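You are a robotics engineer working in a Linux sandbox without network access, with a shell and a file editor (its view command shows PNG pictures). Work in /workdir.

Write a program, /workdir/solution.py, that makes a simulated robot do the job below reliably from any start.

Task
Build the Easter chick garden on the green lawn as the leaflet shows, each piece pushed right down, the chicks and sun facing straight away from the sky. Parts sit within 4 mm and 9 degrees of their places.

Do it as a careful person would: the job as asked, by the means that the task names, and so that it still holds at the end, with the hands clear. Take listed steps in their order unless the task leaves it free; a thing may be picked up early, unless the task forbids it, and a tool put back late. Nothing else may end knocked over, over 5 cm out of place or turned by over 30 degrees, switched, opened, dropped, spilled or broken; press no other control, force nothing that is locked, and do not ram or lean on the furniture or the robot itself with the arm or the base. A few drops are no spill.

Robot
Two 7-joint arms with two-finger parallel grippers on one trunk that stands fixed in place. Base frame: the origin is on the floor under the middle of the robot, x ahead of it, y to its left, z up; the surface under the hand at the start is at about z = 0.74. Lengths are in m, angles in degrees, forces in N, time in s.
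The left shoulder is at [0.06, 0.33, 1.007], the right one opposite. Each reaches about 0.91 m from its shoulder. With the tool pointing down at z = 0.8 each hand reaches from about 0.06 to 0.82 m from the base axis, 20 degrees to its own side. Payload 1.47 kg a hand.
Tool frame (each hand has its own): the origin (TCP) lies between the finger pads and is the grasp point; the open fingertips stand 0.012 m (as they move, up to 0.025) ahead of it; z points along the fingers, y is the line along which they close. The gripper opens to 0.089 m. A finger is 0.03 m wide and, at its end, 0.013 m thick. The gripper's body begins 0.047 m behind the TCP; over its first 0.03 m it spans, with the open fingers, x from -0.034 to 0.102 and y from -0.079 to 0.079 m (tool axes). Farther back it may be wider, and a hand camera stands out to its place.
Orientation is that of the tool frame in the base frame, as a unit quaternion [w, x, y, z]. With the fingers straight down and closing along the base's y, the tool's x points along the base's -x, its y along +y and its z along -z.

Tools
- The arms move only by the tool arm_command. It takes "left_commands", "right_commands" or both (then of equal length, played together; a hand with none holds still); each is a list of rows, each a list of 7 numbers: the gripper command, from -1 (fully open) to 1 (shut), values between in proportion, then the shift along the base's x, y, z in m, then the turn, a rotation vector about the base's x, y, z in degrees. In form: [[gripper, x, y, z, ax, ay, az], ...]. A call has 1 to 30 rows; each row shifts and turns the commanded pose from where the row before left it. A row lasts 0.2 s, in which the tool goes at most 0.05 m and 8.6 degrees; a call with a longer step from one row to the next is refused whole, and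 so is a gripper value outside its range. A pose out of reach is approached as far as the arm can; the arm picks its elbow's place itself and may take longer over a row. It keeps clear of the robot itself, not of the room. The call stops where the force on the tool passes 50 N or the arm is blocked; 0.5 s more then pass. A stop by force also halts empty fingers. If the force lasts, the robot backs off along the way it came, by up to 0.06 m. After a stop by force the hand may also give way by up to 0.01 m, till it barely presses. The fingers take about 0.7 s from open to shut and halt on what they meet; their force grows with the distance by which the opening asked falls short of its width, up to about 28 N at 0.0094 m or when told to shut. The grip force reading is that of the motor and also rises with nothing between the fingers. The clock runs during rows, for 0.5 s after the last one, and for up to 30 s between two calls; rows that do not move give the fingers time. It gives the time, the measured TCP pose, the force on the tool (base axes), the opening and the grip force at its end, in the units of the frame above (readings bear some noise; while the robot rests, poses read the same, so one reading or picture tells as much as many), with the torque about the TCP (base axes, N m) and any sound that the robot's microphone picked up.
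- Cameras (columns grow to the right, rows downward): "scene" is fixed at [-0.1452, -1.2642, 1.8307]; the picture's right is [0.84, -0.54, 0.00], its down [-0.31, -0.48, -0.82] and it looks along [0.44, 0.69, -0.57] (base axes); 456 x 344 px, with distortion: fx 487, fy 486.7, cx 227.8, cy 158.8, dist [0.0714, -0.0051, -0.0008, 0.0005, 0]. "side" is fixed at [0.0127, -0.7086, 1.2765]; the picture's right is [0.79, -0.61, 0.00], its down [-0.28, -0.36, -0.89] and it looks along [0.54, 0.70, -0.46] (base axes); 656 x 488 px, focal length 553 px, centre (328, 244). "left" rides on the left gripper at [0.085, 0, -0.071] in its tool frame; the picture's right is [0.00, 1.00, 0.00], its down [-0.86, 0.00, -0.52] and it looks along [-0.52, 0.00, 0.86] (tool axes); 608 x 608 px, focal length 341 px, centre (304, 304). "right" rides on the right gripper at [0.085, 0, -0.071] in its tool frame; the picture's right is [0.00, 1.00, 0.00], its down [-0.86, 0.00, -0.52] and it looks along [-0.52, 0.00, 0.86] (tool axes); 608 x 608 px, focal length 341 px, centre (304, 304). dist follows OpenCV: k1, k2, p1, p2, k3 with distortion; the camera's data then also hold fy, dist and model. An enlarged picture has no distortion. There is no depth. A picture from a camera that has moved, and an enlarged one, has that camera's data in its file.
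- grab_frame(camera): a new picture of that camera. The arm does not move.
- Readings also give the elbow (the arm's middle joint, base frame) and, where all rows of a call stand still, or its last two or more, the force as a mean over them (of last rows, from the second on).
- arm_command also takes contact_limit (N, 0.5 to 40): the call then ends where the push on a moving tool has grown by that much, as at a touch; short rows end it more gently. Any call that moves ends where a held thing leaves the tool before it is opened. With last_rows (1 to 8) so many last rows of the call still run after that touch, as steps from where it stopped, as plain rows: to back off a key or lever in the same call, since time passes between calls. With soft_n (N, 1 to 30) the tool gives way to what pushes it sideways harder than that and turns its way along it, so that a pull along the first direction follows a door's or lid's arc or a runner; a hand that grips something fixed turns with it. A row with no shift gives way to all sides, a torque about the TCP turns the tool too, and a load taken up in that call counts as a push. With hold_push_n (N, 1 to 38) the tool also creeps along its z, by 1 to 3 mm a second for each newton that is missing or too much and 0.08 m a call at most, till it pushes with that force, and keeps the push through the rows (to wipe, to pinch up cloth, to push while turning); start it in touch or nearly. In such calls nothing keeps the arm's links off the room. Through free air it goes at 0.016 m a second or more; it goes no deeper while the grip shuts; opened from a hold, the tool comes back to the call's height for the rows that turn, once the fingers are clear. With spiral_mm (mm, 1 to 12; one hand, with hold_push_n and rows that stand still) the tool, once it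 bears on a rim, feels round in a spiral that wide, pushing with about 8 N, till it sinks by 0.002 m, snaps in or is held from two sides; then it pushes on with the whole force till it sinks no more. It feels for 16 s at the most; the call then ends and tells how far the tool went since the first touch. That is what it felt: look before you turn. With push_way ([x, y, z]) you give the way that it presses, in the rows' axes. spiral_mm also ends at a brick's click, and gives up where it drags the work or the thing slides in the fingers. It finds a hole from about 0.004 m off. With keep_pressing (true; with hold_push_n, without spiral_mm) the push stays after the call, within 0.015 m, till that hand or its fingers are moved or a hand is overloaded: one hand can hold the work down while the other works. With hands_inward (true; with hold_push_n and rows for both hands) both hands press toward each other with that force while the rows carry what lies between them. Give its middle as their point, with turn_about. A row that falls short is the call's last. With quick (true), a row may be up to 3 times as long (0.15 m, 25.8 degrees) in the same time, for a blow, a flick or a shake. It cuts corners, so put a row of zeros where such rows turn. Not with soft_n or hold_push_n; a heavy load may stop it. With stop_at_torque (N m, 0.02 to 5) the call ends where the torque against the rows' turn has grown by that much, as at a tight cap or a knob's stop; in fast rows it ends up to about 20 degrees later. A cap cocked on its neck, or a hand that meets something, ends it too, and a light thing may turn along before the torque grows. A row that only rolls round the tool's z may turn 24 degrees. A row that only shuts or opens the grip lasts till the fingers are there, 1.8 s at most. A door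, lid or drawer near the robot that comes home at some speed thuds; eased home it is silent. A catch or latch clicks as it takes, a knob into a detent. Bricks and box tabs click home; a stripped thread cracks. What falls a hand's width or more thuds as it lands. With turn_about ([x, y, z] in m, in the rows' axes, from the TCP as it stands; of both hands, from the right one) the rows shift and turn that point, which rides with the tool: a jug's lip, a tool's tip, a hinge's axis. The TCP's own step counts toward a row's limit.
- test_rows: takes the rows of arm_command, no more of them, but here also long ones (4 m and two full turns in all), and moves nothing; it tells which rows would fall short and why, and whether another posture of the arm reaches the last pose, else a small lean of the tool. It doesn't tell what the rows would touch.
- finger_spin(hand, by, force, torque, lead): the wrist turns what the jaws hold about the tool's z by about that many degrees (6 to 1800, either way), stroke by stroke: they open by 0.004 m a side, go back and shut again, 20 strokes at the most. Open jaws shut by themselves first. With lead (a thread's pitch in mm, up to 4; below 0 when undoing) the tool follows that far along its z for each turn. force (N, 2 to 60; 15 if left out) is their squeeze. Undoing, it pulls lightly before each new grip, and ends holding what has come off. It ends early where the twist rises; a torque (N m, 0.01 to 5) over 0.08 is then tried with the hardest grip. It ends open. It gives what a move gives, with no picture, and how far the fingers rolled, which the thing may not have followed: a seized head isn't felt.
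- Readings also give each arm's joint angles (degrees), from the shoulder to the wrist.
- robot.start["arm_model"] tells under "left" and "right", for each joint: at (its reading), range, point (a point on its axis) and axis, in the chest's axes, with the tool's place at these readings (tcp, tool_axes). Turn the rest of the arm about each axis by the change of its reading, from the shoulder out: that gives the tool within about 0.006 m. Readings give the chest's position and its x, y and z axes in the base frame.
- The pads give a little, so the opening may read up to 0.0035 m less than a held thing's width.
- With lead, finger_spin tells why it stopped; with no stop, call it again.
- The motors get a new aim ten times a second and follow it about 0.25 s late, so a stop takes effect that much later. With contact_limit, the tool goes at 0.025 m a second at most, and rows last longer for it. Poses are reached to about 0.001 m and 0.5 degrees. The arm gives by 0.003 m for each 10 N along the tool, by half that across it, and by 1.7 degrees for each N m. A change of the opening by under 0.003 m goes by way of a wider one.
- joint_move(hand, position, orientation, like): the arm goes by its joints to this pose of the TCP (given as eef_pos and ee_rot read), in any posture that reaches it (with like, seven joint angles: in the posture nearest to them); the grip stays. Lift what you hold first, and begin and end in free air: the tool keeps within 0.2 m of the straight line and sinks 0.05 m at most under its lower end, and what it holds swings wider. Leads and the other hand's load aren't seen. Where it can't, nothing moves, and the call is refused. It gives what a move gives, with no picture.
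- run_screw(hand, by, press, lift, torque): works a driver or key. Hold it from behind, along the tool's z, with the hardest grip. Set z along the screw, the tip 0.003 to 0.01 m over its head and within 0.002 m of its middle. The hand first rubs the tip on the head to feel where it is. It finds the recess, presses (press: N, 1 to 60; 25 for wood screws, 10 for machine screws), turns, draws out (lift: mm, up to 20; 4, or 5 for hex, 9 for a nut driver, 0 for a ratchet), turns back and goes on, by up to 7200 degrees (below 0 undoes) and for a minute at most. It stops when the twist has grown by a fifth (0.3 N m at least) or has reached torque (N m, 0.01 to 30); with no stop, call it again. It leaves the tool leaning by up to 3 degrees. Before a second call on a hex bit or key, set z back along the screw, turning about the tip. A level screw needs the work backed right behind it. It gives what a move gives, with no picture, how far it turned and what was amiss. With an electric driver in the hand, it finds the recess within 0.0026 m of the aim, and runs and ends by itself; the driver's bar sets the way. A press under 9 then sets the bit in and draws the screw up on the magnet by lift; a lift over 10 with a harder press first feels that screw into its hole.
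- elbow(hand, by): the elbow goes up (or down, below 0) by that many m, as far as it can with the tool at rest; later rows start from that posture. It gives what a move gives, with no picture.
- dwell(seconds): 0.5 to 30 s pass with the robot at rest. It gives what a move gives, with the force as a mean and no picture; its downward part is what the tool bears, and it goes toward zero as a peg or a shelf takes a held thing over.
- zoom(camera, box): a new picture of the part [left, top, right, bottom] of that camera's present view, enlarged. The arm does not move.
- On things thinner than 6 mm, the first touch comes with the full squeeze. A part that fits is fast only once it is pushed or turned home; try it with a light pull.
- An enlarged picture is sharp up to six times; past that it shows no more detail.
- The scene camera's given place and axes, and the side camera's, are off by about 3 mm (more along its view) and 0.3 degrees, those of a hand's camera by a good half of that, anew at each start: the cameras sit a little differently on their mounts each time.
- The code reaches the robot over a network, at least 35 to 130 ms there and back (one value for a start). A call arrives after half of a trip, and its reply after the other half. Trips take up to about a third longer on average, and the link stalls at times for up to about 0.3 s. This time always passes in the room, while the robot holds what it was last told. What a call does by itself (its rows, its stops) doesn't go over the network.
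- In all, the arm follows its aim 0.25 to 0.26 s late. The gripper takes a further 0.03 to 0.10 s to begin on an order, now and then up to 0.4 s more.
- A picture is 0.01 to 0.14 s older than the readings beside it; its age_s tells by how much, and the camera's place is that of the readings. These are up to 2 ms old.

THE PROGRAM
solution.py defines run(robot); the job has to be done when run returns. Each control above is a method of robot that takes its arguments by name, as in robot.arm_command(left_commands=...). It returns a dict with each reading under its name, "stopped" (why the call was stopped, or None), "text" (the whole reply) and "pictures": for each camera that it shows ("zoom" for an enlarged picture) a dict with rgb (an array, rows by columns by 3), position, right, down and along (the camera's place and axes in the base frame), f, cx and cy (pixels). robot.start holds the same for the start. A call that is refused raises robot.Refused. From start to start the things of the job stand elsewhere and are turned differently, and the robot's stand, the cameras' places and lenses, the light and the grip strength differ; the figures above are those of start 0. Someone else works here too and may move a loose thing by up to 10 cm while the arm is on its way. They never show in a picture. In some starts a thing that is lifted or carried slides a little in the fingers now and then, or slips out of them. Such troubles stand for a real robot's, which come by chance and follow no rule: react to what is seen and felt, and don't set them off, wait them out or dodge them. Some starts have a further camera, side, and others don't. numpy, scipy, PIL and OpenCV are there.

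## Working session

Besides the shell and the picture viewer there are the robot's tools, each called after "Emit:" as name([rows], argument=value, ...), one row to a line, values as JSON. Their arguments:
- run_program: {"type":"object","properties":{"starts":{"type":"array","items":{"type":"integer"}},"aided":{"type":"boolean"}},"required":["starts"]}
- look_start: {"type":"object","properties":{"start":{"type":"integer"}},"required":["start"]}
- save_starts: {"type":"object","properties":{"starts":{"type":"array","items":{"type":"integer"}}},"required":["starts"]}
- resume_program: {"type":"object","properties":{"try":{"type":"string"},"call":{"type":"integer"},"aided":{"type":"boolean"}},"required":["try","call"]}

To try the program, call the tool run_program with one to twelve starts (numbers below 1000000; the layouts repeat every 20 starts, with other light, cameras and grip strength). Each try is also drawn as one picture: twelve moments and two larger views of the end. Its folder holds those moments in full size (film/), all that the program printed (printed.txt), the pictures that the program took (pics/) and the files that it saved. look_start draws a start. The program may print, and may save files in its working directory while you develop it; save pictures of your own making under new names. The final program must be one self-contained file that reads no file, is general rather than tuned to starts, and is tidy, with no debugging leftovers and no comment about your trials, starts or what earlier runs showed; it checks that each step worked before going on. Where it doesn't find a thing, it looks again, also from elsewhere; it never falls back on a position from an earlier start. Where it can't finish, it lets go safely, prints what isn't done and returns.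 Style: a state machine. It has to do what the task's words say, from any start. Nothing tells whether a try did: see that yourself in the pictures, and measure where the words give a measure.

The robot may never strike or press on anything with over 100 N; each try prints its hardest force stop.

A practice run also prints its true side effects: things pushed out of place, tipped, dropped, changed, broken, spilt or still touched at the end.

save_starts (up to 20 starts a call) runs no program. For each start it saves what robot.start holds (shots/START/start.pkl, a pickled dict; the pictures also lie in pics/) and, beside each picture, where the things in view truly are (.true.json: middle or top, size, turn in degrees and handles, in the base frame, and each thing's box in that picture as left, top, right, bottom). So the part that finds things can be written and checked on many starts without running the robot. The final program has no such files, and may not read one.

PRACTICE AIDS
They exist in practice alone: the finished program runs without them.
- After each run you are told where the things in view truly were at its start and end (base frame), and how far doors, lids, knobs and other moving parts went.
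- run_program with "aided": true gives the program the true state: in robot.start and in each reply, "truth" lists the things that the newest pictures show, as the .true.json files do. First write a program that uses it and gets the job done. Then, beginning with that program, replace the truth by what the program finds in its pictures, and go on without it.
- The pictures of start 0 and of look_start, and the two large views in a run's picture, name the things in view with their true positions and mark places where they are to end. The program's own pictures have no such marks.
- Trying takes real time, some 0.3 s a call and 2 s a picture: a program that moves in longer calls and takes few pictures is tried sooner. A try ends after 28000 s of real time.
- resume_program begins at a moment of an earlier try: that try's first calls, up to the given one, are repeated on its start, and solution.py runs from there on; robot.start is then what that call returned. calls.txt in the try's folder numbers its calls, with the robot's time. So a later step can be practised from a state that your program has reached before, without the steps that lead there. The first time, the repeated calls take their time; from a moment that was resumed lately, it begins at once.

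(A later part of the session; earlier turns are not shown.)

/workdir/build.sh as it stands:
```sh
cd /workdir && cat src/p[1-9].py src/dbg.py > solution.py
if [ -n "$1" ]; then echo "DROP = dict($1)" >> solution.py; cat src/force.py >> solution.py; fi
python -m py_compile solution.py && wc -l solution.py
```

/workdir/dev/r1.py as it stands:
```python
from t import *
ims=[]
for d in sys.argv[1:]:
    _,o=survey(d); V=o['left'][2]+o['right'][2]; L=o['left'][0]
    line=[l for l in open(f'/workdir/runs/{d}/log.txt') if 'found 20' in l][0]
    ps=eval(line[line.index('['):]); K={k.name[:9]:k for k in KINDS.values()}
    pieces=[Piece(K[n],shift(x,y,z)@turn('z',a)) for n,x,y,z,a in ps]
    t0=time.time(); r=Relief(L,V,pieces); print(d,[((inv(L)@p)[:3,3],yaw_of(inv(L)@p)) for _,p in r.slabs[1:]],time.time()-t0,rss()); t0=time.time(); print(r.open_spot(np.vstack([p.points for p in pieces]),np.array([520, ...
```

```bash
cd /workdir; cat src/p6.py
```

```text
# ---------------------------------------------------------------- planning

PITCHES = 0, 15, -15, 25, -25, 35, -35, 45, -45, 55, -55
GRASP_DEPTH = 14                         # how far ahead of the tool's origin a grip's point comes to lie
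OFF_CENTRE = (0, 0), (8, 0), (-8, 0), (0, 5)   # how far to the side and short of that it may lie
LIFT, HOVER = 28, 44                     # a piece rises straight by the first, and may swerve by the second
LAST_RESORT = 300                        # the cost of a grip in which a piece is likely to squirm
SHALLOW = 6                              # a peg or tab that is in by this much keeps its piece standing

Grasp = namedtuple('Grasp', 'cost hold opening grounded')   # grounded: the fingertips go down to the surface


def slant_cost(pose):
    """How unwelcome the lean of the tool at a pose is."""
    lean = lean_of(pose @ DOWN)
    return lean / 16 + (max(0, lean - 35) / 8) ** 2 if lean < 62 else np.inf


def way_out(pose):
    """Offsets along which the empty hand leaves a pose: back along its fingers, then up."""
    back = -STANDOFF * pose[:3, 2]
    return [share * back for share in (0, .5, 1)] + [back + (0, 0, rise) for rise in (30, 70)]


def clearances(poses, gap, points):
    """For each pose of the gripper, how near it comes to the points."""
    local = (inv(poses)[:, :3] @ np.c_[points, np.ones(len(points))].T).astype(np.float32)
    nearest = np.full(len(poses), 1e4)
    for low, high in hand_boxes(gap)[..., None].astype(np.float32):
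        outside = np.maximum(low - local, local - high).clip(0)
        nearest = np.minimum(nearest, (outside ** 2).sum(1).min(1, initial=1e4))
    return np.sqrt(nearest)


def thinned(points, middle):
    """The points near the middle, and some of those that only the wrist could meet."""
    return points[norm(points - middle, axis=1) < np.where(np.arange(len(points)) % 5, 85, 350)]


def clearance(pose, gap, points, offsets=((0, 0, 0),)):
    """How near the gripper comes to the points at the pose, shifted by any of the offsets."""
    return clearances(moved(pose, offsets), gap, thinned(points, pose[:3, 3])).min()


def rough_grips(piece, lawn):
    """Grips on the whole length of a fallen piece, as a last resort in a tight spot."""
    grips, corners = [], piece.kind.solid.corners
    for angle in range(0, 0 if piece.kind.flat else 180, 30):
        side, axis, up = (inv(piece.pose) @ lawn @ turn('z', angle))[:3, :3].T
        ends = corners[[(corners @ axis).argmin(), (corners @ axis).argmax()]]
        middle, width = ends.mean(0), round(np.ptp(ends @ axis))
        point = middle + up * (max((ends @ up).min(), (corners @ up).min() + 4) - middle @ up)
        if width < 78 and np.ptp(ends @ side) < 34:
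            grips += [Grip(point + aside * side, axis, width, LAST_RESORT + abs(aside)) for aside in (0, -4, 4)]
    return grips


def grasps(piece, grips, relief=None):
    """The ways to close on a piece that leave the pads enough of it above the ground."""
    in_seat = relief and piece.standing
    for grip, sign in itertools.product(grips, (1, -1)):
        point, axis = apply(piece.pose, grip.point), piece.pose[:3, :3] @ grip.axis
        if abs(axis[2]) > (.85 if piece.kind.flat else .5):
            continue
        by_edges = piece.kind.flat and grip.width > THIN
        closing = sign * (unit(axis * (1, 1, 0)) if by_edges else axis)
        ahead = unit(closing * closing[2] - (0, 0, 1))
        frame = shift(*point)
        frame[:3, :3] = np.c_[np.cross(closing, ahead), closing, ahead]
        for pitch, (aside, short) in itertools.product(PITCHES, OFF_CENTRE[:1 if in_seat else None]):
            pose = frame @ turn('y', pitch) @ shift(aside, 0, -GRASP_DEPTH - short)
            pads = apply(pose, hand_corners(grip.width)[:16])
            sunk = (relief.under(pads, 1.5) - pads[:, 2]).max() if relief else -np.inf
            pose = shift(z=max(0, sunk)) @ pose
            grounded = not in_seat and sunk > fingertip(grip.width) - fingertip(0) - 1.5
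            x, _, z = apply(inv(pose), point + np.outer((-.5, .5), axis) * grip.width).T
            bite = min(fingertip(grip.width) - z.max(), 16 - abs(x).max(), 11)
            scoops = by_edges and abs(axis[2]) > .35 and fingertip(grip.width) - z.min() > 4 and abs(x).max() < 16
            if bite > .5 or scoops:
                yield Grasp((11 - max(bite, -7)) ** 2 / 5 + abs(aside) / 8 + grip.risk,
                            Hold(piece.kind, grip, inv(pose) @ piece.pose),
                            grip.width + (10 if relief and not in_seat else 16), grounded)


def fits_hand(piece, grasp):
    """Whether the hand gets to the grasp, and shuts, without meeting other parts of the piece."""
    pose = piece.pose @ inv(grasp.hold.pose)
    return (clearance(pose, grasp.hold.grip.width + 4, piece.points) > .2
            and clearance(pose, grasp.opening, piece.points, way_out(pose)) > 2)


class Planner:
    """Rates the ways to take a place's piece and to get it there. Lower costs are better."""

    def __init__(self, arms, place, others, relief):
        self.arms, self.place, self.relief, self.costs = arms, place, relief, {}
        others = [piece for piece in others if piece.support >= SEEN]
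        self.obstacles = np.vstack([piece.points for piece in others] + [np.zeros((1, 3))])
        self.fallen = cKDTree(np.vstack([piece.points[:, :2] for piece in others if not piece.standing] + [(0, 0)]))

    def cost(self, arm, pose, gap, hold):
        """How awkward it is for an arm to come to a pose and leave it again."""
        key = arm.name, gap, (pose.round(2) + 0).tobytes()
        if key not in self.costs:
            self.costs[key] = self.rate(arm, pose, gap, hold)
        return self.costs[key]

    def rate(self, arm, pose, gap, hold):
        strain = slant_cost(pose) + arm.strain(pose)
        if strain == np.inf or (strain := strain + arm.strain(arm.raised(pose, hold))) == np.inf:
            return np.inf
        hand = hand_solid(gap, 13).cloud
        points = apply(pose, hand)
        under = (points[:, 2] - self.relief.under(points) - .08 * (fingertip(gap) - 30 - hand[:, 2]).clip(0)).min()
        if under < -2:
            return np.inf
        room = min(clearance(pose, gap, self.obstacles, way_out(pose)),
                   *(clearance(pose, less, self.obstacles) if hold.by_edges else np.inf for less in (0, 25, 50)))
        if room < .5 or (room := min(room, self.ascent(pose, hold)[0])) < .5:
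            return np.inf
        toward_leaflet = (apply(inv(arm.lawn), points) @ (0, 1, -.3)).max() - 245
        return (strain + max(0, 14 - room) ** 2 / 4 + 30 * ramp(room, 4, 0) + np.clip(6 - under, 0, 5) ** 2
                + (max(0, toward_leaflet) / 10) ** 2)

    def ascent(self, pose, hold):
        """The loaded hand's roomiest way up from a pose, as (its room, the offset at which it hovers)."""
        best = -1, None
        for swerve in [(0, 0)] + ([] if hold.kind.flat else [12 * turn('z', a)[:2, 0] for a in range(0, 360, 45)]):
            offsets = [(0, 0, LIFT / 2), (0, 0, LIFT)] + [(*swerve, HOVER + rise) for rise in (0, 16, 36)]
            best = max(best, (clearance(pose, hold.grip.width, self.obstacles, offsets) - any(swerve), offsets[2]),
                       key=first)
            if best[0] > 9:
                break
        return best

    def seating(self, arm, hold, seat, angles, heading, rise):
        """The easiest of a seat's turns for a held piece that stops short by rise, as (cost, the piece's pose)."""
        options = [(np.inf, None)]
        if self.fallen.query(apply(seat, hold.kind.solid.cloud)[:, :2], distance_upper_bound=2)[0].min() < 2:
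            return options[0]
        for angle in angles:
            target = seat @ turn('z', angle)
            pose = shift(z=rise) @ target @ inv(hold.pose)
            cost = self.cost(arm, pose, hold.grip.width + OPEN_TO_LEAVE, hold)
            options.append((cost + (cost < np.inf and abs(arm.unwound(pose, heading) - heading) / 60), target))
        return min(options, key=first)

    def placing(self, arm, hold, heading):
        if self.place.in_the_way:
            return np.inf, None
        return self.seating(arm, hold, arm.lawn @ self.place.pose, range(0, 360, hold.kind.period or 15), heading, 1)

    def parking(self, arm, hold, heading):
        """Back in its tray, turned as it may be, a piece can be taken afresh."""
        home, kind = self.place.piece.home, hold.kind
        if home is None:
            return np.inf, None
        cost, target = self.seating(arm, hold, upright(home, (0, 0, 0)), range(0, 360, 180 if kind.flat else 20),
                                    heading, kind.depth - SHALLOW)
        return cost + 45, target

    @cached_property
    def takes(self):
        """The grasps with which a hand may receive the piece, and the hand's poses in the piece's frame."""
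        kind = self.place.kind
        piece = Piece(kind, np.eye(4))
        grips = [grip for grip in kind.spare_grips if grip.width < THIN] if kind.flat else kind.grips[::2]
        takes = [grasp for grasp in grasps(piece, grips) if fits_hand(piece, grasp)]
        takes.sort(key=lambda grasp: grasp.cost + slant_cost(inv(grasp.hold.pose)))
        return takes, inv([grasp.hold.pose for grasp in takes])

    def passing(self, giver, hold):
        """A hand-over, as (cost, (the giver's pose, the taker's grasp))."""
        taker, (takes, poses) = self.arms[giver is self.arms[0]], self.takes
        hand = np.vstack([hand_solid(hold.grip.width + extra, 13).cloud for extra in (0, OPEN_TO_LEAVE)])
        hand = thinned(apply(inv(hold.pose), hand), takes[0].hold.grip.point)
        rooms = np.full(len(takes), 20.)
        for gap, back, every in ((takes[0].hold.grip.width, 0, 7), (takes[0].hold.grip.width, 0, 1),
                                 (takes[0].opening, 0, 1), (takes[0].opening, STANDOFF / 2, 1)):
            left = rooms > 2.5
            rooms[left] = np.minimum(rooms[left], clearances(poses[left] @ shift(z=-back), gap, hand[::every]))
        ranked, options = [], [(np.inf, None)]
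        for cost, grasp in sorted(((grasp.cost + (20 - room) ** 2 / 12, grasp)
                                   for grasp, room in zip(takes, rooms) if room > 2.5), key=first):
            onward = self.placing(taker, grasp.hold, 180 * taker.side)[0]
            if onward == np.inf:
                onward = self.parking(taker, grasp.hold, 180 * taker.side)[0]
            if onward < np.inf:
                ranked.append((cost + onward, grasp))
            if len(ranked) == 12:
                break
        for cost, grasp in sorted(ranked, key=first)[:3]:
            options += [(35 + cost + effort, (give, grasp)) for effort, give in self.meetings(giver, hold, taker, grasp.hold)]
        return min(options, key=first)

    def meetings(self, giver, hold, taker, taken):
        """Poses of the giver, best above its tray, at which the hands lean toward each other; as (cost, pose)."""
        between = hold.pose @ inv(taken.pose)
        roll = np.degrees(np.arctan2(between[0, 2], between[1, 2]))
        for more, off, aside in itertools.product((0, 15, -15), (0, 20, -20, 40, -40), (255, 220, 0)):
            give = (turn('x', -giver.side * (lean_of(between) / 2 + more)) @ DOWN
                    @ turn('z', roll + off + 180 * (giver.side < 0)))
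            give = (shift(STATION - 30, giver.lawn[1, 3] + giver.side * aside, giver.ceiling) @ give
                    @ shift(*-apply(hold.pose, hold.kind.solid.middle)))
            give = shift(z=15) @ taker.raised(giver.raised(give, hold) @ between, taken) @ inv(between)
            again = sum(is_near(give, tried, 40, 25) for tried in self.place.tried_grasps)
            strain = giver.strain(give) + taker.strain(give @ between) + taker.strain(give @ between @ shift(z=-100))
            yield lean_of(between) / 30 + (more ** 2 + off ** 2) / 200 + (255 - aside) / 8 + 40 * again + strain, give

    def laying(self, arm, hold):
        """The tool's pose that sets a held piece down in the open, well upright, its top toward the robot."""
        spot, options = self.relief.open_spot(self.obstacles, np.array([STATION, 150 * arm.side])), []
        for heading, pitch in itertools.product(range(0, 360, 30), PITCHES):
            pose = tool_pose((0, 0, 0), heading, pitch)
            points, up = apply(pose @ hold.pose, hold.kind.solid.corners), (pose @ hold.pose)[:3, 2]
            lowest = min(points[:, 2].min(), apply(pose, hand_corners(hold.grip.width)[:16])[:, 2].min())
            pose = shift(*spot - np.r_[points.mean(0)[:2], lowest]) @ pose
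            cost = self.cost(arm, shift(z=3) @ pose, hold.grip.width + OPEN_TO_LEAVE, hold)
            askew = abs((pose @ hold.pose)[2, :3] @ hold.kind.grips[0].axis) if hold.kind.period else 0
            tilt = 0 if hold.kind.flat else max(50, lean_of(pose @ hold.pose)) + 30 * askew
            options.append((min(cost, 1000 + abs(pitch)) + 20 * up[0] + tilt, pose))
        return min(options, key=first)[1]

    def picking(self):
        """The arm and the grasp that suit the piece's whole way best, or None for both."""
        cost, best = np.inf, (None, None)
        for arm in self.arms:
            if arm.side * (self.place.piece.middle[1] - arm.lawn[1, 3]) > -LAWN_SIZE[0] / 2 - 30:
                cost, grasp = self.grasping(arm, cost - 3)
                best = (arm, grasp) if grasp else best
        log('   cost', cost)
        return best

    def grasping(self, arm, limit):
        """An arm's best grasp below a cost, counting what has to follow; as (cost, grasp)."""
        piece, options, best, patience = self.place.piece, [], (limit, None), 15
        grips = piece.kind.grips if piece.standing else piece.kind.spare_grips + rough_grips(piece, arm.lawn)
        for grasp in grasps(piece, grips, self.relief):
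            pose = piece.pose @ inv(grasp.hold.pose)
            cost = grasp.cost + 40 * sum(is_near(pose, tried, 12, 12) for tried in self.place.tried_grasps)
            at_best = min(slant_cost(inv(grasp.hold.pose)), 35)
            options.append((cost + slant_cost(pose) + at_best, cost, at_best, grasp, pose))
        for least, cost, at_best, grasp, pose in sorted(options, key=first):
            if least >= best[0] or not patience:
                break
            if not fits_hand(piece, grasp):
                continue
            heading = arm.unwound(pose, 90 * arm.side)
            cost += self.cost(arm, pose, grasp.opening, grasp.hold) + abs(heading - 90 * arm.side) / 200
            if cost + at_best >= best[0]:
                continue
            onward = self.placing(arm, grasp.hold, heading)[0]
            if self.place.in_the_way:
                onward = self.parking(arm, grasp.hold, heading)[0]
            elif cost > LAST_RESORT:
                onward = min(onward, 35)
            elif not piece.standing and onward > 45 and cost + 35 < best[0]:
                onward = min(onward, self.parking(arm, grasp.hold, heading)[0], self.passing(arm, grasp.hold)[0],
                             200 + max(45, lean_of(DOWN @ grasp.hold.pose)) / 2)
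                patience -= best[0] < 200
            if cost + onward < best[0]:
                best = cost + onward, grasp
        return best
```

```bash
cd /workdir; cat src/p7.py
```

```text
# ---------------------------------------------------------------- the job

MAX_TRIES = 8        # at each place
MAX_SEARCHES = 2     # in vain, for each piece
MAX_SETBACKS = 30    # in all


class Place:
    """One line of the leaflet, and the piece that fills it."""

    def __init__(self, kind, position, angle):
        self.kind, self.pose = kind, shift(*position) @ turn('z', angle)
        self.piece, self.done = None, False
        self.waiting = False        # till another piece has been seated
        self.in_the_way = False     # of a fallen piece, so that its own goes back to the tray for a while
        self.stuck = False          # whether its piece could not be moved out of the way
        self.tries, self.searches, self.tried_grasps = 0, 0, []

    def rests_on(self, other):
        return (self.pose[:2, 3] == other.pose[:2, 3]).all() and self.pose[2, 3] > other.pose[2, 3]


def seat(arm, target, hover):
    """Brings the held piece by way of the hover offset to a hole or slot and pushes it right down.

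    Tells whether it got there.
    """
    kind, hold = arm.hold.kind, arm.hold.pose
    half = kind.solid.high[0] if kind.flat else 0
    tip = np.array([half, 0, -kind.depth])
    slant = max(3, np.degrees(np.arctan(4.5 / half))) if kind.flat else 0

    def at(depth, along=0, across=0, slant=0):
        """The tool's pose that has the peg's tip, or the tab's leading corner, this deep."""
        return target @ shift(half + along, across, -depth) @ turn('y', slant) @ shift(*-tip) @ inv(hold)

    def position():
        return apply(inv(target) @ arm.pose @ hold, tip) - (half, 0, 0)

    def enter():
        """Tries spot after spot till the tip sinks in. A touch well above the surface ends that."""
        arm.travel(above)
        if arm.feel(at(kind.depth - LIFT, *aims[0], slant), step=5, limit=8) and position()[2] > LIFT:
            log('touched very early', position())
            return False
        for number, aim in enumerate(aims):
            start = at(-3.5, *aim, slant)
            if all(arm.feel(start, step=step, limit=5) and position()[2] > 5 for step in (4, 1.5)):
                log('touched early', position())
                return False
            arm.settle(start, apply(hold, tip), (.8, .3, 1.5) if kind.flat else (.6, .6, 1.5))
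            before = position()
            touched = arm.feel(shift(z=-5.5 - position()[2]) @ arm.pose, step=1, limit=3)
            log('  probe', aim, before, '->', position(), touched, arm.reading('ft_force'))
            if position()[2] < -2.2:
                return True
            if position()[2] > 2 and number:
                return False
        return False

    def push():
        if kind.flat:
            across = position()[1]
            touched = arm.feel(at(5, 1.2, across, slant), at(9, 1.2, across), at(12, 0, across), step=1, limit=12)
            log('  level', position(), touched, arm.reading('ft_force'))
        for limit in (8, 12):
            touched = arm.feel(shift(z=-kind.depth - 4.5 - position()[2]) @ arm.pose, step=1.2, limit=limit)
            height = (inv(target) @ arm.pose @ hold)[2, 3]
            log('  push', (inv(target) @ arm.pose @ hold)[:3, 3], touched, arm.reading('ft_force'))
            if height < 2:
                break
        return -4 < height < kind.depth - 4.5

    if kind.flat:
        aims = [(-2.5, across) for across in (0, .5, -.5, 0, 1, -1, 1.6, -1.6)]
    else:
        aims = [(0, 0), (0, 0), (1.6, 0), (-1.6, 0), (0, 1.6), (0, -1.6)]
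    above = shift(*hover) @ at(kind.depth, *aims[0], slant)
    if not (enter() and push()):
        arm.move(shift(z=max(0, LIFT - kind.depth - position()[2])) @ arm.pose, above, step=4)
        return False
    if (load := arm.reading('ft_force')[2]) > 2:
        arm.send([np.r_[0, 0, .3 * load, 0, 0, 0], STILL, STILL])
    return True


class Gardener:
    """The state machine. Each state is a method that returns the next state."""

    def __init__(self, robot):
        self.robot, link = robot, Link(robot)
        self.arms = Arm(link, 'left'), Arm(link, 'right')
        self.places = [Place(*line) for line in LEAFLET]
        self.relief = None
        self.place = None           # the place being filled
        self.arm = self.arms[0]     # the arm at work
        self.plan = None            # what the last state has worked out for the next
        self.attempts = 0           # at getting the held piece anywhere
        self.doubt = False          # whether the held piece may sit otherwise than thought
        self.shaken = False         # whether the lawn may have been pushed along

    def run(self):
        state, setbacks = self.survey, 0
        while state and setbacks < MAX_SETBACKS:
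            try:
                state = state()
            except (Setback, self.robot.Refused) as setback:
                log('SETBACK', state.__name__, setback)
                print(f'Setback in {state.__name__}: {setback}')
                state, setbacks = self.recover, setbacks + 1
        if state:
            self.give_up()
        for place in self.places:
            if not place.done:
                print(f'Not done: the {place.kind.name} at {place.pose[:2, 3]} on the lawn')

    # ---- helpers

    @property
    def piece(self):
        return self.place.piece

    @property
    def helper(self):
        return self.arms[self.arm is self.arms[0]]

    def others(self, place):
        return [other.piece for other in self.places if other is not place]

    def planner(self):
        return Planner((self.arm, self.helper), self.place, self.others(self.place), self.relief)

    def turn_to(self, piece):
        """Gives the work to the arm on the piece's side, with the other one out of its way."""
        self.arm = self.arms[int(piece.middle[1] < self.arm.lawn[1, 3])]
        self.helper.park()

    def show(self, heading):
        """The helper's picture of the held piece, in the working hand's tool frame."""
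        arm, solid = self.arm, self.place.kind.solid
        arm.travel(shift(z=5) @ arm.raised(tool_pose((STATION, 30 * arm.side, arm.ceiling + 65), heading)), still=3)
        view = self.helper.look(apply(arm.pose @ arm.hold.pose, solid.middle), solid.radius + 20)
        view.pose = inv(arm.pose) @ view.pose
        view.screens = [(arm.shape[0], np.eye(4))]
        return view

    def judge(self, place, views):
        """A place's piece as the working arm's views show it, and whether it sits right."""
        kind, target = place.kind, self.arm.lawn @ place.pose
        attitudes = np.array([target @ yaw for yaw in yaws(kind, 0 if kind.flat else 180)])
        voted = attitudes[vote(kind.solid, views, attitudes, floor=0).argmax()]
        starts = [target, voted] if abs(wrap(yaw_of(inv(target) @ voted), kind.period or 360)) > 8 else [target]
        found = max((match(kind, start, views, self.others(place), (1, 1, 3, 2, 2, 10)) for start in starts),
                    key=lambda piece: piece.support)
        error = inv(target) @ found.pose
        right = (found.support > .25 and norm(error[:2, 3]) < 3.5 and error[2, 3] < 2.8 and lean_of(error) < 6.5
                 and abs(wrap(yaw_of(error), kind.period or 360)) < 4.5)
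        log('check' if right else 'FAULT', kind.name, len(views), error[:3, 3], rotvec(error), round(found.support, 2), truth(found))
        if not right: save(kind, found.pose, views)
        return found, right

    def examine(self, place):
        """A close look from all sides decides whether a place is done."""
        self.turn_to(place.piece)
        views = self.arm.look_round(place.piece.middle, place.kind.solid.radius + 25)
        place.done = self.judge(place, views)[1]
        if not place.done:
            place.piece.support = 0

    # ---- states

    def survey(self):
        """Finds the lawn, calibrates both hand cameras on its holes and finds the pieces."""
        views, pieces = [], []
        for arm in self.arms:
            arm.park()
        for arm in self.arms:
            for x, y in ((530, 0), (530, 150), (530, -150), (620, 0), (450, 0)):
                own = arm.look_from(np.array([x, y * arm.side, LAWN_LEVEL]), [(20, 70)], 320)
                if own and (lawn := match_lawn(own[0])) is not None:
                    break
            else:
                raise Setback('the lawn was not found')
            own += arm.look_over(lawn[:3, 3])
            lawn, mount, misfit = calibrate(own, lawn)
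            log('lawn', arm.name, lawn[:3, 3], rotvec(turn('z', 90) @ lawn), mount[:3, 3], rotvec(mount), round(misfit, 3), len(own))
            if misfit > .3:
                raise Setback('the lawn could not be measured')
            arm.lawn, arm.mount = lawn, mount
            views += own
        level = np.mean([arm.lawn[2, 3] for arm in self.arms]) - LAWN_HEIGHT + TRAY_HEIGHT
        for kind in (SKY, BODY, HEAD, SUN, NEST, EGG, WICKET, RED, PURPLE, PINK, PANEL):
            pieces += search(kind, views, level, pieces, sum(place.kind is kind for place in self.places))
        log('found', len(pieces), [(p.kind.name[:9], *p.pose[:3, 3].round().astype(int).tolist(), round(yaw_of(p.pose))) for p in pieces])
        if not pieces:
            raise Setback('no piece was found')
        self.relief = Relief(self.arm.lawn, views, pieces)
        for place in self.places:
            target = self.arm.lawn @ place.pose
            place.piece = min((piece for piece in pieces if piece.kind is place.kind),
                              key=lambda piece: norm(piece.middle - target[:3, 3]), default=Piece(place.kind, target))
            pieces = [piece for piece in pieces if piece is not place.piece]
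        return self.choose

    def choose(self):
        """Turns to a piece that has to be looked for, else to the next place in the leaflet's order."""
        left = [place for place in self.places if not place.done and place.searches < MAX_SEARCHES]
        lost = [place for place in left if place.piece.support < SEEN]
        ready = [place for place in left if place.tries < MAX_TRIES and not place.waiting
                 and (place.in_the_way or all(other.done for other in self.places if place.rests_on(other)))]
        ready.sort(key=lambda place: -place.in_the_way * (1 + place.pose[2, 3]))
        if not lost + ready:
            return self.review
        self.place = (lost + ready)[0]
        log('==', self.place.kind.name, self.place.pose[:3, 3], 'lost' if lost else '', self.place.tries)
        return self.realign if lost else self.pick

    def realign(self):
        """Measures the lawn anew. If it has slid, the trays and all pieces have gone with it."""
        arm, helper = self.arm, self.helper
        arm.travel(arm.raised(arm.rest))
        pieces = [place.piece for place in self.places]
        lawn, support = relocate(helper.lawn, helper.look_at_lawn(helper.lawn[:3, 3]), pieces)
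        change = lawn @ inv(helper.lawn)
        log('realign', (inv(helper.lawn) @ lawn)[:3, 3], rotvec(change), support)
        if support > SURE and not is_near(lawn, helper.lawn, 1.3, .6):
            arm.lawn, helper.lawn = change @ arm.lawn, lawn
            self.relief.follow(change)
            for piece in pieces:
                piece.pose, piece.home = change @ piece.pose, None if piece.home is None else change @ piece.home
        self.shaken = False
        if not arm.hold:
            helper.park()
            return self.find
        helper.take_post()
        return self.carry

    def find(self):
        """Looks for the piece round where it was last known, then all over the table."""
        piece, others = self.piece, self.others(self.place)
        self.place.searches += 1
        found = piece
        for everywhere in (False, True):
            if everywhere:
                self.arm.park()
                views = [view for arm in self.arms for view in arm.look_over(arm.lawn[:3, 3])]
                hint = seek(Piece(piece.kind, self.arm.lawn), 500, views, others, self.relief)
            else:
                self.turn_to(piece)
                spot = np.r_[piece.middle[:2], self.relief.under(piece.middle) + 20]
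                hint = seek(piece, 120, self.arm.look_round(spot, 170), others, self.relief)
            if hint.support > SEEN / 2:
                self.turn_to(hint)
                views = self.arm.look_round(hint.middle, piece.kind.solid.radius + 35)
                found = max(found, seek(hint, 30, views, others, self.relief), key=lambda piece: piece.support)
                save(piece.kind, found.pose, views)
                dump(self, views)
                log('found', found.middle, 'up', found.pose[:3, 2], 'front', -found.pose[:3, 1], found.support, truth(found))
            if found.support > .45:
                break
        if found.support < SURE:
            raise Setback(f'the {piece.kind.name} was not found')
        piece.pose, piece.support = found.pose, found.support
        piece.stray = not (piece.sits_at(piece.home) or piece.sits_at(self.arm.lawn @ self.place.pose))
        hover = (piece.points[:, 2] - self.relief.under(piece.points)).min()
        piece.pose = shift(z=-hover * (abs(hover) < 3 and not piece.standing)) @ piece.pose
        self.place.searches -= 1
        return self.choose

    def pick(self):
        """Takes the piece, with the arm and the grasp that suit the rest of its way best."""
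        piece, kind = self.piece, self.place.kind
        if piece.standing and lean_of(piece.pose) < 5:
            piece.pose = upright(piece.pose, kind.grips[0].point)
        planner = self.planner()
        arm, grasp = planner.picking()
        if grasp is None:
            return self.make_room
        self.place.tries += 1
        self.arm, goal = arm, piece.pose @ inv(grasp.hold.pose)
        standoff = goal @ shift(z=-STANDOFF)
        self.place.tried_grasps.append(goal)
        self.helper.take_post()
        arm.set_opening(grasp.opening)
        arm.travel(arm.raised(shift(z=20) @ standoff), still=3)
        view = arm.look(piece.middle, kind.solid.radius + 25)
        seen = match(kind, piece.pose, [view], self.others(self.place), (1, 1, .05, .1, .1, 1))
        log('pick', arm.name, 'cost', grasp.cost, 'heading', arm.heading, 'lean', lean_of(goal @ DOWN), grasp.hold.grip, grasp.grounded, 'seen', view.shows(piece.middle), (inv(piece.pose) @ seen.pose)[:3, 3], seen.support)
        if piece.standing and view.shows(piece.middle) and seen.support < SEEN and self.place.tries < 3:
            piece.support = 0
            return self.choose
        piece.support, support = 0, piece.support
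        for other in self.others(self.place):
            if not other.standing and norm(other.middle - piece.middle) < 100:
                other.support = 0
        arm.move(standoff)
        arm.settle(standoff, (0, 0, GRASP_DEPTH), (1.5, 1, 3))
        above = shift(z=3 * grasp.grounded) @ goal
        if all(arm.feel(above, step=step, limit=6) and not arm.is_at(above) for step in (5, 2)):
            raise Setback('the fingers met something on the way down')
        arm.settle(above, (0, 0, GRASP_DEPTH), (1, .6, 1))
        if grasp.grounded:
            arm.skim(grasp.hold.grip.width)
        arm.take(grasp.hold._replace(pose=inv(arm.pose) @ piece.pose))
        piece.support, self.attempts = support, 0
        self.shaken = not piece.standing
        self.doubt = self.shaken and not arm.hold.by_edges
        if piece.standing:
            self.place.tried_grasps.pop()
        hover = planner.ascent(goal, arm.hold)[1]
        arm.move(shift(z=LIFT) @ arm.pose, shift(*hover) @ arm.pose, step=4, still=0)
        return self.carry

    def make_room(self):
        """Marks the seated pieces that keep the hands from this one. If there are none, it has to wait."""
        if self.place.in_the_way:   # and has to stay
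            self.place.done, self.place.in_the_way, self.place.stuck = True, False, True
            return self.choose
        movable = [place for place in self.places if place.done and not place.stuck and not self.place.rests_on(place)]
        fixed = [place.piece for place in self.places if place not in movable and place is not self.place]
        grasp, blocking = Planner(self.arms, self.place, fixed, self.relief).picking()[1], []
        if grasp:
            pose = self.piece.pose @ inv(grasp.hold.pose)
            blocking = [place for place in movable
                        if clearance(pose, grasp.opening, place.piece.points, way_out(pose)) < 4]
        for place in self.places:
            if any(place is other or place.rests_on(other) and place.done for other in blocking):
                place.done, place.in_the_way = False, True
        log('no room', [place.kind.name for place in self.places if place.in_the_way])
        self.place.waiting = not blocking
        return self.choose

    def carry(self):
        """Decides where the held piece goes next."""
        arm, planner, options = self.arm, self.planner(), [(1000, None, self.put_down)]
        if self.doubt and arm.hold.by_edges:
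            return self.put_down
        if self.attempts < 4:
            options.append((*planner.placing(arm, arm.hold, arm.heading), self.insert))
        if self.attempts < 6 and min(options, key=first)[0] > (500 if self.piece.standing else 45):
            options.append((*planner.parking(arm, arm.hold, arm.heading), self.restore))
            if self.attempts < 4:
                options.append((*planner.passing(arm, arm.hold), self.hand_over))
        cost, self.plan, state = min(options, key=first)
        log('carry', state.__name__, [round(float(o[0]), 1) for o in options], self.doubt)
        if self.shaken and state in (self.insert, self.restore):
            return self.realign
        return self.inspect if self.doubt and state != self.put_down else state

    def inspect(self):
        """Measures, from two sides with the helper's camera, how the piece sits in the fingers."""
        arm, (kind, _, guess) = self.arm, self.arm.hold

        def bother(heading):
            front = tool_pose((0, 0, 0), heading)[:3, :3] @ guess[:3, :3] @ (0, -1, 0)
            return abs(heading - arm.heading) + (400 * front[1] * arm.side if kind.period == 360 else 0)

        self.helper.take_post()
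        middle = min(np.array([90, 180, 270]) * arm.side, key=bother)
        headings = sorted((middle - 45, middle + 45), key=lambda heading: abs(heading - arm.heading))
        views = [self.show(heading) for heading in headings]
        if kind.flat:
            attitudes = [shift(z=GRASP_DEPTH) @ turn('y', angle) @ shift(z=-GRASP_DEPTH) @ guess
                         for angle in span(45, min(4, 250 / norm(kind.solid.high)))]
            offsets = grid(span(21, 1.5), [0], span(21, 1.5))
            votes, which = best_vote(kind.solid, views, attitudes, offsets)
            starts, freedom = [moved(attitudes[which[votes.argmax()]], offsets)[votes.argmax()]], (5, .02, 5, .02, 10, .02)
        else:
            cells = apply(guess, kind.core) + grid(span(18, 3), span(6, 3), span(18, 3))
            starts = [climb(kind.solid, views, np.array([guess] * 8), (5, 3, 1.5))[0], *likely_poses(kind, cells, views)]
            freedom = 5, 5, 5, 10, 10, 10 if kind.period else .1
        fits = [fit(kind.solid, kind.twin(start, guess), views, [], freedom) for start in (guess, *starts)]
        log('   fits', [(round(float(s), 2), round(norm(rotvec(inv(guess) @ p)))) for p, s in fits])
        pose, support = max(fits, key=lambda f: f[1] + .05 * np.trace(guess[:3, :3].T @ f[0][:3, :3]))
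        change = inv(guess) @ pose
        log('held', change[:3, 3], rotvec(change), round(support, 2), 'gap', arm.gap)
        save(kind, pose, views)
        if support > SURE:
            arm.hold, self.doubt = arm.hold._replace(pose=pose), False
        else:
            self.attempts += 3
        return self.carry

    def insert(self):
        """Seats the piece in its place."""
        return self.check if self.leave_in(self.plan) else self.carry

    def restore(self):
        """Seats the piece in its tray again."""
        if not self.leave_in(self.plan):
            return self.carry
        self.piece.support = 0
        self.place.waiting, self.place.in_the_way = self.place.in_the_way, False
        return self.choose

    def leave_in(self, target):
        hold = self.arm.hold
        if not seat(self.arm, target, self.planner().ascent(target @ inv(hold.pose), hold)[1]):
            self.attempts, self.doubt, self.shaken = self.attempts + 1, True, self.attempts == 1
            return False
        self.piece.pose, self.piece.stray = target, False
        self.arm.let_go()
        return True

    def hand_over(self):
        """The other hand takes the piece in a grasp that suits its place."""
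        giver, taker, (give, grasp) = self.arm, self.helper, self.plan
        between = giver.hold.pose @ inv(grasp.hold.pose)
        self.attempts, self.doubt = self.attempts + 1, True
        self.place.tried_grasps.append(give)
        taker.set_opening(grasp.opening)
        giver.travel(give, still=0)
        taker.travel(give @ between @ shift(z=-130), still=0)
        log('hand over', giver.reading('joint angles'), taker.reading('joint angles'), grasp.hold.grip, giver.gap, lean_of(between))
        goal = taker.lawn @ inv(giver.lawn) @ giver.pose @ between
        try:
            taker.move(goal @ shift(z=-STANDOFF), step=20)
            taker.settle(goal @ shift(z=-STANDOFF), (0, 0, GRASP_DEPTH), (1, 1, 3))
            if all(taker.feel(goal, step=step, limit=5) and not taker.is_at(goal) for step in (5, 2)):
                raise Setback('the fingers met something at the hand-over')
            taker.settle(goal, (0, 0, GRASP_DEPTH), (1, .7, 1.5))
            log('  at', (inv(goal) @ taker.pose)[:3, 3], taker.link.readings['text'][-200:].replace('\n', ' '))
            taker.take(grasp.hold._replace(pose=inv(taker.pose) @ goal @ grasp.hold.pose))
        except Setback:
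            taker.let_go()
            taker.move(taker.pose @ shift(z=-80), exact=False)
            raise
        self.arm = taker
        giver.let_go()
        giver.move(giver.pose @ shift(z=-80), exact=False)
        taker.travel(taker.raised(taker.rest))
        return self.carry

    def put_down(self):
        """Lays the piece down in the open, to be taken anew."""
        arm, hold = self.arm, self.arm.hold
        pose = self.planner().laying(arm, hold)
        arm.travel(shift(z=30) @ pose, exact=False)
        arm.feel(shift(z=-4) @ pose, step=2, limit=4)
        self.piece.pose, self.piece.support = arm.pose @ hold.pose, 0
        arm.let_go()
        return self.choose

    def check(self):
        """Both cameras look at the piece that has just been seated."""
        arm, helper, piece = self.arm, self.helper, self.piece
        arm.travel(arm.raised(shift(z=30) @ arm.pose), still=3)
        views = [each.look(piece.middle, piece.kind.solid.radius + 25) for each in (arm, helper)]
        views[1].pose = arm.lawn @ inv(helper.lawn) @ views[1].pose
        views[1].screens.append(arm.shape)
        self.place.done = all(view.shows(piece.middle) for view in views) and self.judge(self.place, views)[1]
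        if not self.place.done:
            self.examine(self.place)
        for place in self.places:
            place.waiting = False
        return self.choose

    def review(self):
        """Looks the whole garden over; what has been disturbed is done again."""
        self.helper.park()
        views = self.arm.look_from(self.arm.lawn[:3, 3] + (0, 0, 20), ((10, 40), (60, 55), (10, 75)), 330, 190)
        verdicts = {place: self.judge(place, views) for place in self.places if place.done}
        doubtful = [place for place, (_, right) in verdicts.items() if not right]
        for place in doubtful:
            self.examine(place)
        if any(not place.done and place.tries < MAX_TRIES for place in doubtful):
            return self.choose
        for place, (found, _) in verdicts.items():
            if place.kind is SKY and place.done and place.tries < MAX_TRIES and lean_of(found.pose) > 1.2:
                self.place = place
                return self.straighten
        for arm in self.arms:
            arm.park()
        return None

    def straighten(self):
        """The sky is tall, and has play to lean in its slot. Fingers shut round its top stand it upright."""
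        self.place.tries += 1
        arm, grasp = self.planner().picking()
        if grasp:
            self.arm, goal = arm, arm.lawn @ self.place.pose @ inv(grasp.hold.pose)
            self.helper.park()
            arm.set_opening(grasp.opening + 12)
            arm.travel(goal @ shift(z=-STANDOFF))
            if not all(arm.feel(goal, step=step, limit=6) and not arm.is_at(goal) for step in (5, 2)):
                arm.settle(goal, (0, 0, GRASP_DEPTH), (1, .3, 1.5))
                for width in (22, 16, 10, 0):
                    arm.work_fingers(width, 3)
            log('straighten', arm.name, (inv(goal) @ arm.pose)[:3, 3], arm.gap, arm.reading('ft_force'))
            arm.let_go()
        return self.review

    def recover(self):
        """Gets the hands clear after a setback. A piece that has left the fingers has to be looked for."""
        arm, hold = self.arm, self.arm.hold
        if hold:
            self.piece.pose, arm.hold = arm.pose @ hold.pose, None
            arm.send([STILL] * 3)
            log('gap', arm.gap, 'at', arm.pose[:3, 3])
            if arm.grips(hold):
                arm.hold, self.attempts, self.doubt = hold, self.attempts + 2, True
                arm.move(shift(z=LIFT) @ arm.pose, step=4, exact=False)
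                self.helper.take_post()
                return self.carry
            self.piece.support = 0
        if not arm.is_at(arm.raised(arm.pose)):
            arm.let_go()
        return self.choose if self.relief else self.survey

    def give_up(self):
        """Sets down whatever is held where it is, and lifts the hands."""
        for arm in self.arms:
            with suppress(Setback, self.robot.Refused):
                if arm.hold:
                    arm.feel(shift(z=arm.lawn[2, 3] - LAWN_HEIGHT - arm.pose[2, 3]) @ arm.pose, step=4, limit=4)
            with suppress(Setback, self.robot.Refused):
                arm.let_go()
                arm.park()


def run(robot):
    Gardener(robot).run()
```

```bash
cd /workdir; cat src/dbg.py src/force.py; cat dev/lg.sh dev/ed.py; ls runs | tail -30
```

```text
import pickle, copy
DEBUG = False
np.set_printoptions(precision=1, suppress=True, linewidth=400)
_R = []; _T = []; _TRUTH = [[]]
_run = run
class _Proxy:
    def __init__(s, r): s._r = r; s.start = r.start; s.Refused = r.Refused
    def __getattr__(s, name):
        def call(**kw):
            out = getattr(s._r, name)(**kw)
            _T.append((name, kw, {k: v for k, v in out.items() if k != 'pictures'}))
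            if out.get('truth'): _TRUTH.append(out['truth'])
            return out
        return call
def run(robot):
    _R.append(None); _init = Link.__init__
    def init(self, r): _init(self, r); _R[0] = self
    Link.__init__ = init
    try: _run(_Proxy(robot))
    finally:
        _f.close(); pickle.dump(_T, open('trace.pkl', 'wb'))
        print('end', _R[0].readings['clock'], 'setbacks', _N)
_f = open('log.txt', 'w'); _N = []
def log(*a):
    if a[0] == 'SETBACK': _N.append(str(a[2])[:50])
    print(f'{_R[0].readings["clock"]:6.0f} #{len(_T)}', *[round(x, 2) if isinstance(x, float) else x for x in a], file=_f, flush=True)
def truth(piece):
    try:
        mid = apply(piece.pose, (piece.kind.solid.low + piece.kind.solid.high) / 2)
        things = [t for T in _TRUTH[-3:][::-1] for t in (T['things'] if isinstance(T, dict) else T) if piece.kind.name.split()[-1] in t['name']]
        t = min(things, key=lambda t: round(norm(np.array(t['centre']) * 1000 - mid) / 15))
        return f"true {np.array(t['centre']) * 1000 - mid} yaw {wrap(t['yaw'] - yaw_of(piece.pose)):.0f} tilt {t['tilt']}"
    except Exception as e:
        return ''
def dump(g, views):
    pickle.dump(dict(views=[dict(rgb=v.rgb, pose=v.pose, f=v.focal, c=v.centre, cast=v.cast, screens=[p for _, p in v.screens]) for v in views],
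                     pieces=[(p.kind.name, p.pose) for p in g.others(g.place) if p.support >= SEEN], lawn=[a.lawn for a in g.arms], kind=g.place and g.place.kind.name,
                     truth=_TRUTH[-len(views):]), open(f'dump_{_R[0].readings["clock"]:06.1f}.pkl', 'wb'))
def save(kind, pose, views):
    ims = []
    for v in views:
        im = v.rgb[..., ::-1].copy()
        P, o, c = outline(kind.solid, pose, v, v.screens)
        for u in v.project(apply(pose, P)): cv2.circle(im, tuple(int(x) for x in np.clip(u * 16, -1e5, 1e5)), 20, (255, 0, 255), -1, cv2.LINE_AA, 4)
        ims.append(im[::-1, ::-1])
    cv2.imwrite(f'fit_{_R[0].readings["clock"]:06.1f}_{kind.name.replace(" ", "")}.jpg', np.hstack(ims))

_review = Gardener.review; _carry = Gardener.carry; _rng = []; _dropped = set()
def carry(self):
    if not _rng: _rng.append(np.random.default_rng(int(self.robot.start['pictures']['left']['rgb'].astype(np.int64).sum())))
    rng = _rng[0]; i = self.places.index(self.place)
    if i not in _dropped:
        _dropped.add(i)
        if rng.random() < DROP.get(self.place.kind.name.split()[-1], 0):
            arm = self.arm; f = rng.uniform(-.3, 1)
            if DROP.get('gap'):
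                P = arm.pose; spot = apply(arm.lawn, (-180 * arm.side + rng.uniform(-6, 6), rng.uniform(-80, 30), 8))
                arm.travel(shift(*spot - apply(P @ arm.hold.pose, (0, 0, -self.place.kind.depth))) @ P)
            elif f > 0:
                end = self.planner().placing(arm, arm.hold, arm.heading)[1] @ inv(arm.hold.pose); P = arm.pose
                h = arm.heading; arm.travel(arm.raised(shift(*(P[:3, 3] + f * (end - P)[:3, 3])) @ turn('z', f * (arm.unwound(end, h) - h)) @ shift(*-P[:3, 3]) @ P))
            log('FORCED DROP', self.place.kind.name, f, arm.pose[:3, 3])
            hold, arm.hold = arm.hold, None
            arm.set_opening(hold.grip.width + 8); arm.send([STILL] * 3); arm.set_opening(0); arm.send([STILL]); arm.hold = hold
            raise Setback('forced')
    return _carry(self)
Gardener.carry = carry
if DROP.get('only'):
    _survey = Gardener.survey
    def survey(self):
        out = _survey(self)
        for i, place in enumerate(self.places):
            if i not in DROP['only']: place.searches = MAX_SEARCHES
        return out
    Gardener.survey = survey
    Gardener.review = lambda self: None
    _print = print
    def print(*a, **k):
        if not str(a[0]).startswith('Not done'): _print(*a, **k)
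    _grun = Gardener.run
    def grun(self):
        _grun(self); _print('undone', [i for i in DROP['only'] if not self.places[i].done])
    Gardener.run = grun

if DROP.get('sky_test'):
    del Gardener.review
    Gardener.review = _review
    def review(self):
        out = _review(self)
        if self.places[3].tries < MAX_TRIES:
            self.place = self.places[3]; return self.straighten
        return out
    Gardener.review = review
# usage: lg.sh run from to
awk -v a=${2:-0} -v b=${3:-99999} '$1>=a && $1<=b' runs/$1/log.txt | cut -c1-${W:-190} | grep -v "  seek\|found 20\|probe\|level\| lawn \|push\|untwist\| fits \|check \|   cost" | sed 's/Grip(point=//; s/axis=//; s/array//; s/  */ /g; s/np.float64//g'
def edit(path, *pairs):
    s=open(path).read()
    for old,new in pairs:
        if isinstance(old,tuple):
            i=s.index(old[0]); old=s[i:s.index(old[1],i) if old[1] else None]
        assert s.count(old)==1,(path,old,s.count(old))
        s=s.replace(old,new)
    open(path,'w').write(s)
017_start49
017_start50
017_start51
017_start52
017_start53
018_start54
018_start55
018_start56
018_start57
018_start58
018_start59
018_start60
018_start61
019_start62
019_start63
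019_start64
019_start65
019_start66
019_start67
019_start68
019_start69
020_start70
020_start71
020_start72
020_start73
021_start74
021_start75
021_start76
021_start77
021_start78
```

```bash
cd /workdir; cp -r src old/src_v5; sh build.sh; cd dev; (time python r1.py 018_start54) 2>&1 | tail -15; (time timeout 550 python mock.py) 2>&1 | tail -40
```

```text
2002 solution.py
018_start54 [(array([-306.18,   34.85,  -12.97]), np.float64(0.038664243848866124)), (array([306.47,  34.74, -12.97]), np.float64(0.20285667389387332))] 5.736156463623047 (276, 212)
[544.    24.   780.09] 0.34481334686279297

real	0m9.530s
user	0m9.161s
sys	0m0.615s
nest          left  from [550. 212.] w 50 gc 0.5 gr 0 lean   0 pick    90 room 16.0 insert 2.5 place    90 lean   0 room 100.0 100.0 [0 0] cost 0.0 1.4s
egg           left  from [460. 212.] w 30 gc 0.0 gr 0 lean   0 pick    90 room 46.5 insert 10.8 place    90 lean   0 room  7.4 20.5 [0 0] cost 0.0 3.1s
sun           left  from [710. 225.] w 8 gc 0.0 gr 0 lean  45 pick    90 room 33.8 insert 4.4 place    90 lean  45 room 78.5 92.5 [0 0] cost 0.0 0.2s
sky           left  from [572. 367.] w 5 gc 0.0 gr 0 lean  35 pick   180 room 50.1 insert 4.6 place    90 lean  35 room 47.3 62.3 [0 0] cost 0.0 0.2s
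red tulip     right from [ 636. -405.] w 22 gc 0.0 gr 0 lean  25 pick  -180 room 31.8 insert 1.6 place  -180 lean  25 room 16.7 16.4 [0 0] cost 0.0 2.7s
purple tulip  right from [ 576. -405.] w 22 gc 0.0 gr 0 lean  15 pick  -180 room 25.2 insert 7.7 place  -180 lean  15 room  8.8 15.2 [0 0] cost 0.0 4.8s
pink tulip    right from [ 699. -402.] w 22 gc 0.0 gr 0 lean  25 pick  -210 room 39.0 insert 12.2 place  -210 lean  25 room  7.7 8.1 [ 0. 12.] cost 0.0 3.9s
purple tulip  right from [ 518. -405.] w 22 gc 0.0 gr 0 lean   0 pick   -90 room 18.2 insert 0.0 place   -90 lean   0 room 53.7 66.6 [0 0] cost 0.0 0.6s
red tulip     right from [ 456. -405.] w 22 gc 0.0 gr 0 lean   0 pick   -90 room 37.3 insert 0.0 place   -90 lean   0 room 37.0 37.0 [0 0] cost 0.0 0.5s
chick body    right from [ 570. -262.] w 46 gc 0.3 gr 0 lean   0 pick   -35 room 23.4 insert 0.6 place     0 lean   0 room 25.4 29.2 [0 0] cost 0.0 0.1s
chick body    right from [ 464. -264.] w 46 gc 0.3 gr 0 lean  25 pick  -160 room 18.9 insert 2.0 place  -180 lean  25 room 12.9 20.3 [0 0] cost 0.0 0.1s
chick body    right from [ 670. -262.] w 46 gc 0.3 gr 0 lean   0 pick  -170 room 18.3 insert 0.2 place  -180 lean   0 room 16.5 23.0 [0 0] cost 0.0 0.1s
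chick head    right from [ 570. -340.] w 31 gc 0.0 gr 0 lean   0 pick  -150 room 57.7 insert 0.2 place  -165 lean   0 room 14.5 21.0 [0 0] cost 0.0 0.2s
chick head    right from [ 470. -340.] w 31 gc 0.0 gr 0 lean   0 pick   -45 room 100.0 insert 0.5 place   -15 lean   0 room 14.4 21.1 [0 0] cost 0.0 0.2s
chick head    right from [ 670. -340.] w 31 gc 0.0 gr 0 lean   0 pick   -65 room 79.6 insert 0.8 place   -15 lean   0 room 14.4 21.1 [0 0] cost 0.0 0.2s
wicket        left  from [639. 215.] w 3 gc 0.0 gr 0 lean   0 pick   270 room 43.5 insert 6.0 place   270 lean   0 room  8.3 18.0 [0 0] cost 0.0 0.3s
fence panel   left  from [505. 276.] w 3 gc 0.0 gr 0 lean   0 pick   180 room 16.6 insert 2.0 place    90 lean   0 room 12.6 18.4 [0 0] cost 0.0 0.1s
fence panel   left  from [505. 321.] w 3 gc 0.0 gr 0 lean   0 pick   180 room 69.7 insert 2.0 place    90 lean   0 room 12.6 18.5 [0 0] cost 0.0 0.1s
fence panel   left  from [655. 276.] w 3 gc 0.0 gr 0 lean   0 pick   180 room 16.6 insert 0.0 place   180 lean   0 room 17.2 21.7 [0 0] cost 0.0 0.1s
fence panel   left  from [649. 321.] w 3 gc 0.0 gr 0 lean  25 pick   180 room 100.0 insert 1.6 place   180 lean  25 room 22.8 31.2 [0 0] cost 0.0 0.1s

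real	0m20.291s
user	0m19.239s
sys	0m0.202s
```

```bash
cd /workdir; sh build.sh "only=(0,1,4,8,9,12),gap=1,egg=1,tulip=1,head=1"
```

```text
2050 solution.py
```

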